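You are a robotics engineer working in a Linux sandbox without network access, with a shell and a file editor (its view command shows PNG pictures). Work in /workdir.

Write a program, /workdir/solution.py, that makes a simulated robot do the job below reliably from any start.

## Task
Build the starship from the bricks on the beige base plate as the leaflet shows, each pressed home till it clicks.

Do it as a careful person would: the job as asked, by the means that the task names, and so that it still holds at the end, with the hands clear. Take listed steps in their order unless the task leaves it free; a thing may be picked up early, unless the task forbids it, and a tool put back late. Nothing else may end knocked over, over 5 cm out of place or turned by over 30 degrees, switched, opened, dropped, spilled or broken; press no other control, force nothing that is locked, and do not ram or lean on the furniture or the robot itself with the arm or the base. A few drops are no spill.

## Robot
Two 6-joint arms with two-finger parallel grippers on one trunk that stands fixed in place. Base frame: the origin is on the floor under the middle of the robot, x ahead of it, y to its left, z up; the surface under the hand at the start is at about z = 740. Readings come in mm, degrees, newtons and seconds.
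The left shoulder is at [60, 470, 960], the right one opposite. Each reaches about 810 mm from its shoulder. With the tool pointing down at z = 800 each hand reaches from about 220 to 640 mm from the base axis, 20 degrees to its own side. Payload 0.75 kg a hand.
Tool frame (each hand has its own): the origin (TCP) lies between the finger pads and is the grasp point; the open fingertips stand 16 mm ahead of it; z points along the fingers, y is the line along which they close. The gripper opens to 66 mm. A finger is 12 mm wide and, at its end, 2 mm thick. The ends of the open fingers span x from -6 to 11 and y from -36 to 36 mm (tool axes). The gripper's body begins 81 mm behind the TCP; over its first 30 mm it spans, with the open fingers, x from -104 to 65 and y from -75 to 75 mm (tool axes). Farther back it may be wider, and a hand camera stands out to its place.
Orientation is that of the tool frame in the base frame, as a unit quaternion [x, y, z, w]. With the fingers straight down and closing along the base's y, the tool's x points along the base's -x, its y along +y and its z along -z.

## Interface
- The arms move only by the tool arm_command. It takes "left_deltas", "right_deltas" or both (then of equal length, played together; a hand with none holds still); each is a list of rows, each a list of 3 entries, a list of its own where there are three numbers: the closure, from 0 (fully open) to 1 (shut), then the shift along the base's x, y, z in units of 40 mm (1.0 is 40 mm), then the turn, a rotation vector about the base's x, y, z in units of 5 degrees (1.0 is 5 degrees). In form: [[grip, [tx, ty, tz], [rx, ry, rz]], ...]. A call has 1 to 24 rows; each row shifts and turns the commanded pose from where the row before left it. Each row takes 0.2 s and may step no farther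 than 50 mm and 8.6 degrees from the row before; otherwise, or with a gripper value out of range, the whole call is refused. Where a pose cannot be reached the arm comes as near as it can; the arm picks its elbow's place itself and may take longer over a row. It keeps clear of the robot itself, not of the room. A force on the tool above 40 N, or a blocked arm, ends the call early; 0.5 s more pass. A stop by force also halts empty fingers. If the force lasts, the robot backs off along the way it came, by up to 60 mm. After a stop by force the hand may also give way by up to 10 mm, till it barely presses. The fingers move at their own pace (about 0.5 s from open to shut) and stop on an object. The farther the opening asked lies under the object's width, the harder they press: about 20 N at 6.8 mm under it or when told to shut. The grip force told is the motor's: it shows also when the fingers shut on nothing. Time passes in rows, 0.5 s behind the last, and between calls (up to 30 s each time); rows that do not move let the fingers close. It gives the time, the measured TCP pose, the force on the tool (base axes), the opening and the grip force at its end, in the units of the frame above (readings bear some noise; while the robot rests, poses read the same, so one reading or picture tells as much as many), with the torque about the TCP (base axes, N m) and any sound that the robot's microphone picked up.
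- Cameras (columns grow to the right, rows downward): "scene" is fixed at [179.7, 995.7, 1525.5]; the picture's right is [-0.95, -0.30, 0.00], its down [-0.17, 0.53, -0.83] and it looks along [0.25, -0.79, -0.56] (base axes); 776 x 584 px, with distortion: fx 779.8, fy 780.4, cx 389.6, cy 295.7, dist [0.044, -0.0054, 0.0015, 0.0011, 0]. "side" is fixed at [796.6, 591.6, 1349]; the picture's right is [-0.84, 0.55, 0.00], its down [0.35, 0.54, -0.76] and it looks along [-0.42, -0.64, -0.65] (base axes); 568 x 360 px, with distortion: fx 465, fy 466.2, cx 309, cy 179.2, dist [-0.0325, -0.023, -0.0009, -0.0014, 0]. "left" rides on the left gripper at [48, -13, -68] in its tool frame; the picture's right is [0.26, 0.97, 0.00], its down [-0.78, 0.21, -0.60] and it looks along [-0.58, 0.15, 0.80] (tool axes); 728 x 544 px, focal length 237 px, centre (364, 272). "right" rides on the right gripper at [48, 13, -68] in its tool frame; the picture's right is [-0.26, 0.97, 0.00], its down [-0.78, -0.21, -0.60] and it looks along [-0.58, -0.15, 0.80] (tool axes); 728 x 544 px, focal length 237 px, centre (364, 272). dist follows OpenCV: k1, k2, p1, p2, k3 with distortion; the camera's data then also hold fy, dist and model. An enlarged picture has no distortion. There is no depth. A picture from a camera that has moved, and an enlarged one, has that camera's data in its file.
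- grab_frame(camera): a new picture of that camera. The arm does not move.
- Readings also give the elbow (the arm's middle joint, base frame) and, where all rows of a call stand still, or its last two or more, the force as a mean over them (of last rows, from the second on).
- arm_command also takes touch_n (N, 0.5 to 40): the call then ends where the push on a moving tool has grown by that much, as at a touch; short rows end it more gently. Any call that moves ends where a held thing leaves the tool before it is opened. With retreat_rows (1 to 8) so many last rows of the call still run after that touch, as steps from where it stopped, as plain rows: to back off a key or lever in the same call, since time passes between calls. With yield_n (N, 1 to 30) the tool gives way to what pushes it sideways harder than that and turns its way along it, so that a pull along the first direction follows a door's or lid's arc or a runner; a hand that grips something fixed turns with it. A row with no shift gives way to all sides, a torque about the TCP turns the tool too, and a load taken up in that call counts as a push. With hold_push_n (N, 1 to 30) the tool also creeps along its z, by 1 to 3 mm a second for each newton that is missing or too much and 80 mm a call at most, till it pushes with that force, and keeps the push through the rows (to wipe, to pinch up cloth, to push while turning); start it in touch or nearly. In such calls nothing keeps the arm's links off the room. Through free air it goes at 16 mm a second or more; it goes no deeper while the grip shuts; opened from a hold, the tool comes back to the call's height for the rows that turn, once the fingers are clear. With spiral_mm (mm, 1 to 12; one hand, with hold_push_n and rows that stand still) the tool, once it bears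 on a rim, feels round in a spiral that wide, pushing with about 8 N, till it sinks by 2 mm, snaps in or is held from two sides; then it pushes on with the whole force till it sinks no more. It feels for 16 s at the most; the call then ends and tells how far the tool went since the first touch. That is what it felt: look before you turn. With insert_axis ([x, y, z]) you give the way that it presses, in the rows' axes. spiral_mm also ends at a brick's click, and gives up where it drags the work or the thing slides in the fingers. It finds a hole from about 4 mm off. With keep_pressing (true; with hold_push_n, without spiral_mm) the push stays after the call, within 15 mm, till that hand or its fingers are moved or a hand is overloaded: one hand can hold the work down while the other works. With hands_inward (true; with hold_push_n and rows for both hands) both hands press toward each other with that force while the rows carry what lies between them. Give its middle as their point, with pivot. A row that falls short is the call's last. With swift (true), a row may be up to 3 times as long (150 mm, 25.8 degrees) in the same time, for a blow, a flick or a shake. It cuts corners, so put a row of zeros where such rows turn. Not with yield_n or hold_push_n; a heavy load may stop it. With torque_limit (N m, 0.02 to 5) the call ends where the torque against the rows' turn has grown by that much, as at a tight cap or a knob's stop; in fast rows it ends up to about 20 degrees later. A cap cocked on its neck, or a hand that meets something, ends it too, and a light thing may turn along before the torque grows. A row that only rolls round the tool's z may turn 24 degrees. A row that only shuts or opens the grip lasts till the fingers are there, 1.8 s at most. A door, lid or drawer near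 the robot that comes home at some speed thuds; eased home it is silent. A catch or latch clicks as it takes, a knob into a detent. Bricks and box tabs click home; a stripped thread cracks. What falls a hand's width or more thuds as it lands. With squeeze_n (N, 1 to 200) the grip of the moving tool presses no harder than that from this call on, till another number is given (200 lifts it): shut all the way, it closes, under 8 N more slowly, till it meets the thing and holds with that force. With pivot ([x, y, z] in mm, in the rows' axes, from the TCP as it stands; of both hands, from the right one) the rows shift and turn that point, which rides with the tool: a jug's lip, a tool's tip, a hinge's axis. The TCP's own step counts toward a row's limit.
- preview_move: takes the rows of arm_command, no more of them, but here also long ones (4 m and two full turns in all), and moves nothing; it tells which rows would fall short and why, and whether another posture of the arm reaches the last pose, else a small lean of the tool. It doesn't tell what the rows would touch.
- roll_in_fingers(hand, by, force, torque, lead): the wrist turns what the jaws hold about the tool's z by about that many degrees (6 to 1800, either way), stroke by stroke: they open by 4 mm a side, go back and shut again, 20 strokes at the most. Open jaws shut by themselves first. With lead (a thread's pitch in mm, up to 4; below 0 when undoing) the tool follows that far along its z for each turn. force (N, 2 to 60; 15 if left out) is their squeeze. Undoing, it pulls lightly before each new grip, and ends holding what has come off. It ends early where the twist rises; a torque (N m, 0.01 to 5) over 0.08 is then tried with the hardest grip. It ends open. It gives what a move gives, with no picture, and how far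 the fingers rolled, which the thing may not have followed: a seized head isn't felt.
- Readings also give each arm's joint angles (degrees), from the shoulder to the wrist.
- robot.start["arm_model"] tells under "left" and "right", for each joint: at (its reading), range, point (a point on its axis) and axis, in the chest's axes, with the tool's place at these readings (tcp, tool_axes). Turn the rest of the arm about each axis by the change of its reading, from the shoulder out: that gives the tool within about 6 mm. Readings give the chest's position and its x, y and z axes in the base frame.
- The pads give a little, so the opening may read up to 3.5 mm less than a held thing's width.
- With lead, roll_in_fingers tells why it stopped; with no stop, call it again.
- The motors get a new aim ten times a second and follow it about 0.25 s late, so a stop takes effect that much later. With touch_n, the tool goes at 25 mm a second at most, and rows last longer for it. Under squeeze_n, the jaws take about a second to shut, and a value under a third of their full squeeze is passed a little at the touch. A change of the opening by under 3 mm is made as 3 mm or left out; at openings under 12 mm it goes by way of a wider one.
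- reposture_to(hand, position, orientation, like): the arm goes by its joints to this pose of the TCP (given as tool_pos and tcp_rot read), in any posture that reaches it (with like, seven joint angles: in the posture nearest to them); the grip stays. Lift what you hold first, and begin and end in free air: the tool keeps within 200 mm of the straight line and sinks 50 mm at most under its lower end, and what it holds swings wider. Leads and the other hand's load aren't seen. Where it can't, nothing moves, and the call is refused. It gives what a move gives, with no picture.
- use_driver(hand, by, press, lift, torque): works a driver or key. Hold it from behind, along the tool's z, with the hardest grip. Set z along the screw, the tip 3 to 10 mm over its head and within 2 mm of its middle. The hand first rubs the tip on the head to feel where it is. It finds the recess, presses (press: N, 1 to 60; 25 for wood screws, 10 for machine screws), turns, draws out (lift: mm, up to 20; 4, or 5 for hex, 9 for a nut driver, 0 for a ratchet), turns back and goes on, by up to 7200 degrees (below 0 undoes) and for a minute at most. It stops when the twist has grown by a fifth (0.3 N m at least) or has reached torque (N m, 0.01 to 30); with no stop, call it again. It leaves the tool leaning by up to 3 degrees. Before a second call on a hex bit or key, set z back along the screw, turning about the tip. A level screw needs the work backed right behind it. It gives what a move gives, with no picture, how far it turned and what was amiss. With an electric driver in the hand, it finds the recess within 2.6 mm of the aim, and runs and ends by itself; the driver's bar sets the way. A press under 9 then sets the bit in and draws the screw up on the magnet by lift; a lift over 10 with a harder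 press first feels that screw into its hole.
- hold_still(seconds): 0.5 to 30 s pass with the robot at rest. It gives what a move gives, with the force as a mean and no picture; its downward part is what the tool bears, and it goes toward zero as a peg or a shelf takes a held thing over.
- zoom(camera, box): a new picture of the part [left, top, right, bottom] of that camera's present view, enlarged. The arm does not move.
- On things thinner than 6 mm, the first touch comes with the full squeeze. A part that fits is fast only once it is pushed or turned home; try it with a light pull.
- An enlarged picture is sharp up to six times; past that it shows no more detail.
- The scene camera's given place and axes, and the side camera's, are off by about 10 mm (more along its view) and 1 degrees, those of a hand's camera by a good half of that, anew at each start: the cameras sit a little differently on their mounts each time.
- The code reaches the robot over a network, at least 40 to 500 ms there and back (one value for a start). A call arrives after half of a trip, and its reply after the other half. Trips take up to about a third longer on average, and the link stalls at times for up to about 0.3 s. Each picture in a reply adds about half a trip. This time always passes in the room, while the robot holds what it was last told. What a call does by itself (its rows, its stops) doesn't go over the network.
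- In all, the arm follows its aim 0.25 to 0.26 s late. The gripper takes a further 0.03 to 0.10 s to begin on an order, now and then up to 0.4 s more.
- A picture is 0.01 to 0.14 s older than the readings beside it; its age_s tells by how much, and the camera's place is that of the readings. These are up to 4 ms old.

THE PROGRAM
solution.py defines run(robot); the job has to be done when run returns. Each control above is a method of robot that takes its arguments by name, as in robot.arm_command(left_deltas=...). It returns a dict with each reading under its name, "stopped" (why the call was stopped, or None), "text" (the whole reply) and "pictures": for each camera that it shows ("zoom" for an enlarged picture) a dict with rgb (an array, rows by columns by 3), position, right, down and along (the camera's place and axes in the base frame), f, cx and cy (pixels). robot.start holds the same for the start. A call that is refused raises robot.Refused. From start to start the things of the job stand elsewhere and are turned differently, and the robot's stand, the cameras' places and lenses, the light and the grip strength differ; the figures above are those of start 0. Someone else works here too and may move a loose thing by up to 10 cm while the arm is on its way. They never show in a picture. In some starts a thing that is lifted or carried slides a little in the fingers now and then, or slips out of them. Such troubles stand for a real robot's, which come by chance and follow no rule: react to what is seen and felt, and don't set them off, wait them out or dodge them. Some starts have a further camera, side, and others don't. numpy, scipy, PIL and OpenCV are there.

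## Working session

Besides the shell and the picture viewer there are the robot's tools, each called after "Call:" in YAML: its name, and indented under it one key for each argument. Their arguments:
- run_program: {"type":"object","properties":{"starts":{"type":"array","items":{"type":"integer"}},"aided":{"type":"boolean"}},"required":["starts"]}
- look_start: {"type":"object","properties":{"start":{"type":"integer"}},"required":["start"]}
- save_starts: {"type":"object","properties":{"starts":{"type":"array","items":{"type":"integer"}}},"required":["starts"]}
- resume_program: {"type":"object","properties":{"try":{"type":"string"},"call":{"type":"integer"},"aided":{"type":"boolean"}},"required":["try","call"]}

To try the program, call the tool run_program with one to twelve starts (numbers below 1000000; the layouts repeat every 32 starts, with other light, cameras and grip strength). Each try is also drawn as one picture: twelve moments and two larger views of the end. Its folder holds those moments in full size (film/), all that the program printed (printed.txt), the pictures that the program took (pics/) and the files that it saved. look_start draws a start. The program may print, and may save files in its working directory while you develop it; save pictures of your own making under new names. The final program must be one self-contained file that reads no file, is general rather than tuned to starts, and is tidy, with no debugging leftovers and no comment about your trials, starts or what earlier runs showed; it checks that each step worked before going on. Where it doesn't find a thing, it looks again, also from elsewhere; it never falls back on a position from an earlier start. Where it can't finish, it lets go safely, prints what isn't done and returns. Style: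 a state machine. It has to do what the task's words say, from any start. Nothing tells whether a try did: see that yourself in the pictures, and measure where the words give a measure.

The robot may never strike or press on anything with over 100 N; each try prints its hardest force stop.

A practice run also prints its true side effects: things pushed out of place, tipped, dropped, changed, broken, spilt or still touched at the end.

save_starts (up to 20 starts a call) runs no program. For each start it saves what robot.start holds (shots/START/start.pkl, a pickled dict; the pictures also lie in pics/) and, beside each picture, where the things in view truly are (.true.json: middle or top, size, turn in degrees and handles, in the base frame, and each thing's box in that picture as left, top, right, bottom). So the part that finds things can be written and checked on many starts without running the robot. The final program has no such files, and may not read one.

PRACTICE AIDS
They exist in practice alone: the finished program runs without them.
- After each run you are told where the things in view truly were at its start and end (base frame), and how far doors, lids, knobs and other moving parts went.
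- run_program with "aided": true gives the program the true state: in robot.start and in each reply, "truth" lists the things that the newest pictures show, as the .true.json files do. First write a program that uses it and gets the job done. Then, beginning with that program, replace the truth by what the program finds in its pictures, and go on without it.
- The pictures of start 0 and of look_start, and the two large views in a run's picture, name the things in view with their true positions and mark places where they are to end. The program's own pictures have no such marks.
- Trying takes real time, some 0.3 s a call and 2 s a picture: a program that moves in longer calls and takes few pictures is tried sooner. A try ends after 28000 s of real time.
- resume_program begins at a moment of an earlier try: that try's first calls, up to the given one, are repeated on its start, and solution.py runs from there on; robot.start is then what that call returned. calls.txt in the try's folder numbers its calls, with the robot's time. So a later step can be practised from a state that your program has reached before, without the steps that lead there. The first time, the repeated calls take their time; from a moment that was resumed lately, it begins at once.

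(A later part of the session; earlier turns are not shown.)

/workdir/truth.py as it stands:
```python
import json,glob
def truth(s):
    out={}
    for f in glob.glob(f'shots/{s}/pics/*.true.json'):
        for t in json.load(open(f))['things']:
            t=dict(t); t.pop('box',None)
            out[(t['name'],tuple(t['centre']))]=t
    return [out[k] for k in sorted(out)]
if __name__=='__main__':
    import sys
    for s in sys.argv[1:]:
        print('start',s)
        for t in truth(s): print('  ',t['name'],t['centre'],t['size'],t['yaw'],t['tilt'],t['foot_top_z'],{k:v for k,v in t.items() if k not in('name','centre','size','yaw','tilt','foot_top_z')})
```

```bash
cd /workdir; cat src/c_picture.py; cat dev/truth.py
```

```text
# ---------------------------------------------------------------------------
# Pictures, and fitting shapes to their edges
# ---------------------------------------------------------------------------


def sample(image, spots):
    """Values of the image at an array (..., 2) of pixel places; zero outside."""
    flat = np.float32(spots).reshape(-1, 2)
    rows = np.pad(flat, ((0, -len(flat) % 512 + 512), (0, 0))).reshape(-1, 512, 2)
    values = cv2.remap(image, rows, None, cv2.INTER_LINEAR, borderMode=cv2.BORDER_CONSTANT)
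    return values.reshape(-1, *image.shape[2:])[:len(flat)].reshape(*spots.shape[:-1], *image.shape[2:])


def brightened(rgb):
    """The image with its dark tones spread out."""
    return np.float32(255 * (np.arange(256) / 255) ** 0.7)[rgb]


class Picture:
    """An image with its pinhole camera; 'free' marks the pixels that show the scene."""

    def __init__(self, rgb, focal, centre, camera, free=None):
        self.rgb, self.focal, self.centre, self.camera = rgb, focal, np.array(centre, float), camera
        self.size = np.array(rgb.shape[1::-1])
        self.free = np.ones(rgb.shape[:2], np.uint8) if free is None else free
        self.gradients = []

    @property
    def eye(self):
        return self.camera[:3, 3]

    def unmasked(self):
        return self.masked(None)

    def masked(self, free):
        other = Picture(self.rgb, self.focal, self.centre, self.camera, free)
        other.gradients = self.gradients
        return other

    def without(self, bodies, margin):
        """The picture with convex bodies (their corners) masked out, and so many degrees around them."""
        return self.masked(self.free & ~self.covered(bodies, self.focal * np.radians(margin)))

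    def covered(self, bodies, margin=0):
        """The pixels that convex bodies (their corners) cover, with a margin in pixels that may be negative."""
        mask = np.zeros_like(self.free)
        for corners in bodies:
            outline = cv2.convexHull(np.int32(self.project(corners).clip(-9999, 9999)))
            cv2.fillConvexPoly(mask, outline, 1)
            cv2.polylines(mask, [outline], True, int(margin >= 0), int(2 * abs(margin)) + 1)
        return mask > 0

    def matrix(self):
        return np.array([[self.focal, 0, self.centre[0]], [0, self.focal, self.centre[1]], [0, 0, 1]])

    def project(self, points):
        local = apply(inverse(self.camera), points)
        return local[..., :2] / np.maximum(local[..., 2:], 1e-3) * self.focal + self.centre

    def ray(self, pixel):
        flat = (np.asarray(pixel, float) - self.centre) / self.focal
        return np.concatenate([flat, np.ones_like(flat[..., :1])], -1) @ self.camera[:3, :3].T

    def on_level(self, pixel, height):
        ray = self.ray(pixel)
        return self.eye + ray * (height - self.eye[2]) / ray[..., 2:]

    def shows(self, points):
        return sample(self.free, self.project(points)) > 0

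    def scale_at(self, point):
        """Pixels per mm at a point."""
        return self.focal / max(apply(inverse(self.camera), point)[2], 1.0)

    def redrawn(self, camera, focal, centre, size, scale):
        """The view from the same eye with other axes and another lens; scale is new pixels per old pixel."""
        new = Picture(np.zeros((size[1], size[0], 3), np.float32), focal, centre, camera)
        warp = new.matrix() @ camera[:3, :3].T @ self.camera[:3, :3] @ np.linalg.inv(self.matrix())
        source = np.float32(self.rgb)
        if scale < 0.9:
            source = cv2.GaussianBlur(source, (0, 0), 0.45 / scale)
        new.rgb = cv2.warpPerspective(source, warp, size, flags=cv2.INTER_CUBIC, borderMode=cv2.BORDER_REPLICATE)
        new.free = cv2.warpPerspective(self.free, warp, size, flags=cv2.INTER_NEAREST)
        return new

    def aimed(self, point, radius, scale):
        """A cut-out that looks straight at a point, so many mm around it, at so many pixels per mm."""
        rotation = turn_onto(self.camera[:3, 2], unit(point - self.eye)) @ self.camera[:3, :3]
        half = int(radius * scale)
        return self.redrawn(pose(rotation, self.eye), scale * np.linalg.norm(point - self.eye), (half, half),
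                            (2 * half + 1, 2 * half + 1), scale / self.scale_at(point))

    def overhead(self, where, radius, scale):
        """A cut-out that looks straight down on the x-y plane of a pose, with y running up."""
        eye, half = apply(inverse(where), self.eye), int(radius * scale)
        return self.redrawn(where @ pose(np.diag([1.0, -1, -1]), eye), scale * eye[2], half + scale * eye[:2] * (1, -1),
                            (2 * half + 1, 2 * half + 1), scale / self.scale_at(where[:3, 3]))

    def slopes(self):
        """The colour gradients along columns and rows, in units of the picture's grain."""
        if not self.gradients:
            smooth = cv2.GaussianBlur(np.float32(self.rgb), (0, 0), 1.0)
            slopes = [cv2.Sobel(smooth, cv2.CV_32F, *order, scale=1 / 8) for order in ((1, 0), (0, 1))]
            slopes = [g - cv2.GaussianBlur(np.clip(g, -1.5, 1.5), (0, 0), 4) for g in slopes]
            size = np.sqrt((slopes[0] ** 2 + slopes[1] ** 2).sum(2))[self.free > 0]
            grain = max(np.percentile(size, 35), 0.25) if size.size else 1.0
            self.gradients += [g / grain for g in slopes]
        return self.gradients

    def edge_strength(self, spots, normals):
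        """How sharply the colour changes along the normals, and not across them. spots: (n, steps, 3, 2)."""
        gx, gy = (sample(g, spots).mean(2) for g in self.slopes())
        nx, ny = normals[:, 0, None, None], normals[:, 1, None, None]
        along, across = ((gx * nx + gy * ny) ** 2).sum(2), ((gy * nx - gx * ny) ** 2).sum(2)
        return np.sqrt(np.maximum(along - 2 * across, 0))


def belief(strength):
    """From 0 (grain) to 1 (surely an edge)."""
    return strength ** 2 / (strength ** 2 + 9)


def visible_edges(picture, parts, where, blockers=(), details=True):
    """Edge points of a group of (solid, pose in the group) that the picture shows, in the group's frame."""
    eye = apply(inverse(where), picture.eye)
    others = [(s, inverse(p), 0.0) for s, p in parts] + [(s, inverse(p) @ where, m) for s, p, m in blockers]
    found = []
    for index, (solid, local) in enumerate(parts):
        points, tangents, weights, detail = solid.edges(apply(inverse(local), eye))
        points, tangents = apply(local, points), tangents @ local[:3, :3].T
        keep = picture.shows(apply(where, points)) & (details | ~detail)
        for k, (other, into, margin) in enumerate(others):
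            if k != index and keep.any():
                keep[keep] = ~other.hides(apply(into, eye), apply(into, points[keep]), margin)
        found.append((points[keep], tangents[keep], weights[keep], detail[keep], np.full(keep.sum(), index)))
    return [np.concatenate(column) for column in zip(*found)]


def search_edges(picture, points, tangents, reach):
    """For each point: its pixel, the edge's normal, and the offset and belief of the best edge within reach."""
    pixels = picture.project(points)
    along = unit(picture.project(points + 0.1 * tangents) - pixels)
    normals = np.c_[-along[:, 1], along[:, 0]]
    steps = np.arange(-np.ceil(reach) - 1, np.ceil(reach) + 2)
    spots = (pixels[:, None, None] + steps[None, :, None, None] * normals[:, None, None]
             + np.array([-1.5, 0, 1.5])[None, None, :, None] * along[:, None, None])
    strength = picture.edge_strength(spots, normals)
    before, here, after = strength[:, :-2], strength[:, 1:-1], strength[:, 2:]
    offsets = steps[1:-1] + (0.5 * (after - before) / np.maximum(2 * here - before - after, 1e-6)).clip(-0.5, 0.5)
    beliefs = belief(here) * (here >= before) * (here >= after)
    best = (beliefs * here ** 0.15 * np.exp(-(offsets / reach) ** 2)).argmax(1)
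    rows = np.arange(len(points))
    return pixels, normals, offsets[rows, best], beliefs[rows, best]


def pixel_rates(picture, points, normals):
    """How far each point moves along its normal in the picture per mm of shift along the outer axes."""
    local = apply(inverse(picture.camera), points)
    rates = np.c_[normals, -(normals * local[:, :2]).sum(1) / local[:, 2]] * picture.focal / local[:, 2:]
    return rates @ picture.camera[:3, :3].T


@dataclass
class Fit:
    pose: np.ndarray
    score: float = -1e9     # mm of edge found, less a toll for what is missing
    share: float = 0.0      # part of all edges that is found
    outline: float = 0.0    # the same for the bodies' own edges, without studs
    by_part: dict = field(default_factory=dict)


def rate_pose(picture, parts, where, blockers=(), slack=0.25):
    """How well the edges of the parts, at this pose, lie on edges in the picture."""
    points, tangents, weights, detail, owner = visible_edges(picture, parts, where, blockers)
    if len(points) < 8:
        return Fit(where)
    reach = max(1.2, slack * picture.scale_at(where[:3, 3]))
    _, _, offsets, beliefs = search_edges(picture, apply(where, points), tangents @ where[:3, :3].T, 1.5 * reach)
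    found = beliefs * np.exp(-0.5 * (offsets / reach) ** 2)

    def share(chosen):
        return (weights * found)[chosen].sum() / max(weights[chosen].sum(), 1e-6)

    by_part = {k: (share(owner == k), weights[owner == k].sum()) for k in np.unique(owner)}
    return Fit(where, (weights * (found - 0.5)).sum(), share(owner >= 0), share(~detail), by_part)


def fit_pose(picture, parts, where, spread, reaches, blockers=(), prior=None, details=True):
    """Moves a group of solids till its edges lie on the picture's.

    spread: how far (mm, degrees; six numbers or a stiffness matrix) the pose may be from the prior.
    reaches: how far, in mm, edges are looked for in each round.
    """
    prior = where if prior is None else prior
    stiffness = np.diag(1 / np.square(spread)) if np.ndim(spread) == 1 else spread
    scale = picture.scale_at(where[:3, 3])
    for index, reach in enumerate(reaches):
        if index == 0 or len(parts) == 1:
            local, tangents, weights, _, _ = visible_edges(picture, parts, where, blockers, details)
        if len(local) < 8:
            return Fit(where)
        reach, points = max(1.5, reach * scale), apply(where, local)
        _, normals, offsets, beliefs = search_edges(picture, points, tangents @ where[:3, :3].T, reach)
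        rates = pixel_rates(picture, points, normals)
        jacobian = np.c_[rates, np.radians(np.cross(points - where[:3, 3], rates))]
        step, drift = np.zeros(6), difference(where, prior)
        for tolerance in reach * np.array([0.7, 0.4, 0.25, 0.2]):
            misfit = (offsets - jacobian @ step) / max(tolerance, 0.5)
            trust = weights * beliefs ** 2 / (1 + misfit ** 2) ** 2 / max(1.0, 0.4 * reach) ** 2
            step = np.linalg.solve(jacobian.T * trust @ jacobian + stiffness,
                                   jacobian.T @ (trust * offsets) - stiffness @ drift)
        where = nudged(where, step)
    return rate_pose(picture, parts, where, blockers)


class EdgeMaps:
    """A picture's edges, sorted by direction and widened, for trying many poses at once."""
    DIRECTIONS = 12

    def __init__(self, picture, widen, reach, toll=0.4):
        self.picture, self.reach = picture, reach
        gx, gy = picture.slopes()
        xx, xy, yy = (gx * gx).sum(2), (gx * gy).sum(2), (gy * gy).sum(2)
        maps = []
        for a in np.arange(self.DIRECTIONS) * np.pi / self.DIRECTIONS:
            along = xx * np.cos(a) ** 2 + 2 * xy * np.cos(a) * np.sin(a) + yy * np.sin(a) ** 2
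            found = belief(np.sqrt(np.maximum(along - 5 * (xx + yy - along), 0))).astype(np.float32)
            if widen > 1:
                found = cv2.dilate(found, np.ones((widen, widen), np.uint8))
            found = (cv2.GaussianBlur(found, (0, 0), 0.7) - toll) * picture.free
            maps.append(np.pad(found, reach))
        self.windows = np.lib.stride_tricks.sliding_window_view(np.array(maps), (2 * reach + 1,) * 2, axis=(1, 2))

    def scores(self, points, tangents, weights):
        """The score of these edge points for each shift of up to 'reach' pixels."""
        pixels = self.picture.project(points)
        along = self.picture.project(points + 0.1 * tangents) - pixels
        direction = np.round(np.arctan2(along[:, 0], -along[:, 1]) / np.pi * self.DIRECTIONS).astype(int)
        pixels = np.round(pixels).astype(int)
        inside = ((pixels >= 0) & (pixels < self.picture.size)).all(1)
        windows = self.windows[direction[inside] % self.DIRECTIONS, pixels[inside, 1], pixels[inside, 0]]
        return np.tensordot(np.float32(weights[inside]), windows, 1)

    def best_shift(self, points, tangents, weights):
        scores = self.scores(points, tangents, weights)
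        row, column = np.unravel_index(scores.argmax(), scores.shape)
        return scores[row, column], np.array([column, row]) - self.reach

import json,glob
def truth(s):
    out={}
    for f in glob.glob(f'/workdir/shots/{s}/pics/*.true.json'):
        for t in json.load(open(f))['things']:
            t=dict(t); t.pop('box',None)
            out[(t['name'],tuple(t['centre']))]=t
    return [out[k] for k in sorted(out)]
if __name__=='__main__':
    import sys
    for s in sys.argv[1:]:
        print('start',s)
        for t in truth(s): print('  ',t['name'],t['centre'],t['size'],t['yaw'],t['tilt'],t['foot_top_z'],{k:v for k,v in t.items() if k not in('name','centre','size','yaw','tilt','foot_top_z')})
```

```bash
cd /workdir; wc -l src/*.py; cat build.sh; cat src/a_base.py src/b_shapes.py
```

```text
    91 src/a_base.py
   149 src/b_shapes.py
   249 src/c_picture.py
   374 src/d_arm.py
   226 src/e_finding.py
   343 src/f_chart.py
   246 src/g_plan.py
   534 src/h_build.py
  2212 total
#!/bin/bash
# usage: build.sh [dev files appended after src]
cd /workdir; cat src/*.py "$@" > solution.py; python3 -m py_compile solution.py && wc -l solution.py
import functools
import itertools
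from collections import Counter
from dataclasses import dataclass, field

import cv2
import numpy as np
from scipy.optimize import least_squares
from scipy.spatial import ConvexHull
from scipy.spatial.transform import Rotation

# ---------------------------------------------------------------------------
# Poses (4 x 4 matrices, mm) and angles (degrees)
# ---------------------------------------------------------------------------

X, Y, Z = np.eye(3)


def unit(v):
    v = np.asarray(v, float)
    return v / np.maximum(np.linalg.norm(v, axis=-1, keepdims=True), 1e-9)


def dot(a, b):
    return (a * b).sum(-1)


def turn(vector):
    """Rotation matrix of a rotation vector in degrees."""
    return cv2.Rodrigues(np.radians(np.asarray(vector, float)))[0]


def turn_of(rotation):
    """Rotation vector, in degrees, of a rotation matrix."""
    return Rotation.from_matrix(rotation).as_rotvec(degrees=True)


def pose(rotation=None, place=(0, 0, 0)):
    result = np.eye(4)
    if rotation is not None:
        result[:3, :3] = rotation
    result[:3, 3] = place
    return result


def inverse(p):
    return pose(p[:3, :3].T, -p[:3, :3].T @ p[:3, 3])


def apply(p, points):
    return np.asarray(points, float) @ p[:3, :3].T + p[:3, 3]


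def nudged(p, step):
    """The pose shifted by step[:3] and turned about its own origin by step[3:], in the outer axes."""
    return pose(turn(step[3:]) @ p[:3, :3], p[:3, 3] + step[:3])


def shifted(p, shift):
    return pose(p[:3, :3], p[:3, 3] + shift)


def difference(a, b):
    """The step that nudges pose b onto pose a."""
    return np.r_[a[:3, 3] - b[:3, 3], turn_of(a[:3, :3] @ b[:3, :3].T)]


def heading_of(v):
    return np.degrees(np.arctan2(v[1], v[0]))


def angle_between(a, b):
    return np.degrees(np.arccos(np.clip(unit(a) @ unit(b), -1, 1)))


def wrap(angle):
    return (angle + 180) % 360 - 180


def turn_onto(a, b):
    """The smallest rotation that takes direction a to direction b."""
    axis = np.cross(a, b)
    if np.linalg.norm(axis) < 1e-9:
        axis = np.cross(a, X if abs(unit(a)[0]) < 0.9 else Y)
    return turn(unit(axis) * angle_between(a, b))


def tool_rotation(heading, tilt=0.0):
    """Fingers down and tilted toward the heading, closing across it."""
    return turn(Z * heading) @ turn(-Y * tilt) @ np.diag([-1.0, 1.0, -1.0])


# ---------------------------------------------------------------------------
# Shapes: the edges that a camera can see of a brick, the plate or a finger
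# ---------------------------------------------------------------------------

PITCH, HEIGHT, STUD_RADIUS, STUD_HEIGHT = 8.0, 9.6, 2.4, 1.7
PLATE_STUDS, PLATE_THICKNESS = 14, 3.2
WALL, LIP, PLAY = 1.3, 1.7, 0.1


class Solid:
    """A convex body with studs on top, and points along its edges."""

    def __init__(self, corners, studs=(), smooth=False, spacing=1.0):
        self.corners = np.array(corners, float)
        self.low, self.high = self.corners.min(0), self.corners.max(0)
        self.studs = np.array(studs, float).reshape(-1, 2)
        self.smooth = smooth
        hull = ConvexHull(self.corners)
        self.planes = np.unique(hull.equations.round(6), axis=0)
        self.rows = []
        for s, (simplex, around) in enumerate(zip(hull.simplices, hull.neighbors)):
            for k, other in enumerate(around):
                first, second = hull.equations[[s, other], :3]
                if other > s and first @ second < 0.97:
                    self.add_line(*self.corners[np.delete(simplex, k)], first, second, spacing)
        top = self.high[2]
        for x, y in self.studs:
            self.add_circle((x, y, top + STUD_HEIGHT), STUD_RADIUS, Z)
            self.add_circle((x, y, top), STUD_RADIUS, Z, hollow=True)
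        self.gather()

    def add_line(self, a, b, first, second, spacing=1.0, detail=False):
        a, b = np.array(a, float), np.array(b, float)
        length = np.linalg.norm(b - a)
        count = max(1, round(length / spacing))
        for t in (np.arange(count) + 0.5) / count:
            self.rows.append([*(a + t * (b - a)), *(b - a) / length, *first, *second, length / count, False, detail])

    def add_circle(self, middle, radius, facing, hollow=False, walled=True, count=12):
        for a in np.arange(count) * 2 * np.pi / count:
            out = np.array([np.cos(a), np.sin(a), 0])
            self.rows.append([*(middle + radius * out), -out[1], out[0], 0, *facing, *(out if walled else facing),
                              2 * np.pi * radius / count, hollow, True])

    def gather(self):
        rows = np.array(self.rows, float)
        self.points, self.tangents, self.first, self.second = (rows[:, k:k + 3] for k in (0, 3, 6, 9))
        self.lengths, self.hollow, self.detail = rows[:, 12], rows[:, 13] > 0, rows[:, 14] > 0

    def hides(self, eye, points, margin=0.0):
        """Which of the points lie behind this body, seen from the eye (all in its own frame)."""
        normals, offsets = self.planes[:, :3], self.planes[:, 3] - margin
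        at_point, at_eye = points @ normals.T + offsets + 0.05, normals @ eye + offsets + 0.05
        crossing = at_point / np.where(np.abs(at_point - at_eye) < 1e-9, 1e-9, at_point - at_eye)
        enter = np.where(at_point > at_eye, crossing, 0).max(1).clip(min=0)
        leave = np.where(at_point <= at_eye, crossing, 1).min(1).clip(max=1)
        return enter < leave

    def contains(self, point, margin=0.0):
        return (self.planes[:, :3] @ point + self.planes[:, 3]).max() < margin

    def studs_hide(self, eye, points):
        """Which of the points lie behind one of the studs."""
        hidden = np.zeros(len(points), bool)
        if not 0 < len(self.studs) <= 12:
            return hidden
        rays = eye - points
        rise = np.where(np.abs(rays[:, 2]) < 1e-6, 1e-6, rays[:, 2])
        for height in (0.5, 1.1, STUD_HEIGHT - 0.05):
            t = (self.high[2] + height - points[:, 2]) / rise
            spots = points[:, None, :2] + (t[:, None] * rays[:, :2])[:, None] - self.studs
            hidden |= (t > 0) & ((spots ** 2).sum(2).min(1) < (STUD_RADIUS - 0.1) ** 2)
        return hidden

    def edges(self, eye):
        """Points, tangents, weights and 'is a detail' of the edges that face the eye (in the body's frame)."""
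        rays = unit(eye - self.points)
        a, b = (self.first * rays).sum(1), (self.second * rays).sum(1)
        seen = np.where(self.hollow, np.minimum(a, b) > 0.15, np.maximum(a, b) > 0.03)
        seen[seen] = ~(self.hides(eye, self.points[seen]) | self.studs_hide(eye, self.points[seen]))
        far_rim_of_stud = self.detail & (b < 0) & (a > 0.3)
        weights = self.lengths * np.linalg.norm(np.cross(self.tangents, rays), axis=1)
        weights *= np.where(far_rim_of_stud, 0.4, 1.0)
        found = self.points[seen], self.tangents[seen], weights[seen], self.detail[seen]
        reach = np.linalg.norm(eye[:2])
        if not self.smooth or reach < 2 * self.high[0]:
            return found
        angles = np.arctan2(eye[1], eye[0]) + np.array([-1, 1]) * np.arccos(self.high[0] / reach)
        flanks = np.array([[self.high[0] * np.cos(t), self.high[0] * np.sin(t), z]
                           for t in angles for z in np.linspace(self.low[2] + 0.6, self.high[2] - 0.6, 8)])
        extra = flanks, np.tile(Z, (16, 1)), np.full(16, 1.2 * reach / np.linalg.norm(eye)), np.zeros(16, bool)
        return tuple(np.concatenate(pair) for pair in zip(found, extra))


def box_corners(low, high):
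    return np.array(list(itertools.product(*zip(low, high))), float)


def stud_grid(along, across):
    return [((i - (along - 1) / 2) * PITCH, (j - (across - 1) / 2) * PITCH)
            for i in range(along) for j in range(across)]


def complete(shape):
    """Adds the hull around a solid and its studs, and a sparse set of points on its edges."""
    top = shape.high[2] + STUD_HEIGHT
    caps = [(x + STUD_RADIUS * np.cos(a), y + STUD_RADIUS * np.sin(a), top)
            for x, y in shape.studs for a in np.arange(8) * np.pi / 4]
    hull = ConvexHull(np.vstack([shape.corners, caps]))
    shape.extremes, shape.outer = hull.points[hull.vertices], np.unique(hull.equations.round(6), axis=0)
    shape.outline = np.vstack([shape.extremes, shape.points[~shape.detail]])
    return shape


def brick_shape(name, length, form):
    """A brick two studs wide. Its origin is the middle of its body; a slope falls toward +x."""
    x, y, z = length * PITCH / 2 - PLAY, PITCH - PLAY, HEIGHT / 2
    studs = stud_grid(length, 2)
    if form == "round":
        ring = np.arange(40) * np.pi / 20
        corners = [(y * np.cos(a), y * np.sin(a), h) for a in ring for h in (-z, z)]
    elif form == "slope":
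        profile = [(-x, -z), (x, -z), (x, LIP - z), (PITCH - x - PLAY, z), (-x, z)]
        corners, studs = [(u, v, w) for u, w in profile for v in (-y, y)], studs[:2]
    else:
        corners = box_corners((-x, -y, -z), (x, y, z))
    shape = Solid(corners, studs, smooth=form == "round")
    if form == "round":
        shape.add_circle((0, 0, -z), y - WALL, -Z, walled=False, count=32)
    else:
        inner = np.array([(1, 1), (-1, 1), (-1, -1), (1, -1)]) * (x - WALL, y - WALL)
        for a, b in zip(inner, np.roll(inner, 1, axis=0)):
            shape.add_line((*a, -z), (*b, -z), -Z, -Z, detail=True)
    for (u, _), radius in itertools.product(stud_grid(length - 1, 1), (3.25, STUD_RADIUS)):
        shape.add_circle((u, 0, -z), radius, -Z, walled=False)
    shape.gather()
    shape.name, shape.form, shape.length = name, form, length
    shape.symmetry = 1 if form == "slope" else 4 if length == 2 else 2
    shape.middle = np.array([0.5 - length if form == "slope" else 0.0, 0.0, 0.0])
    return complete(shape)


SHAPES = {name: brick_shape(name, length, form) for name, length, form in (
    ("2x2", 2, "box"), ("2x3", 3, "box"), ("2x4", 4, "box"), ("2x6", 6, "box"),
    ("2x2 slope", 2, "slope"), ("2x3 slope", 3, "slope"), ("round", 2, "round"))}
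PLATE_HALF = PLATE_STUDS * PITCH / 2 - PLAY
PLATE = complete(Solid(box_corners((-PLATE_HALF, -PLATE_HALF, -PLATE_THICKNESS), (PLATE_HALF, PLATE_HALF, 0)),
                       stud_grid(PLATE_STUDS, PLATE_STUDS)))
```

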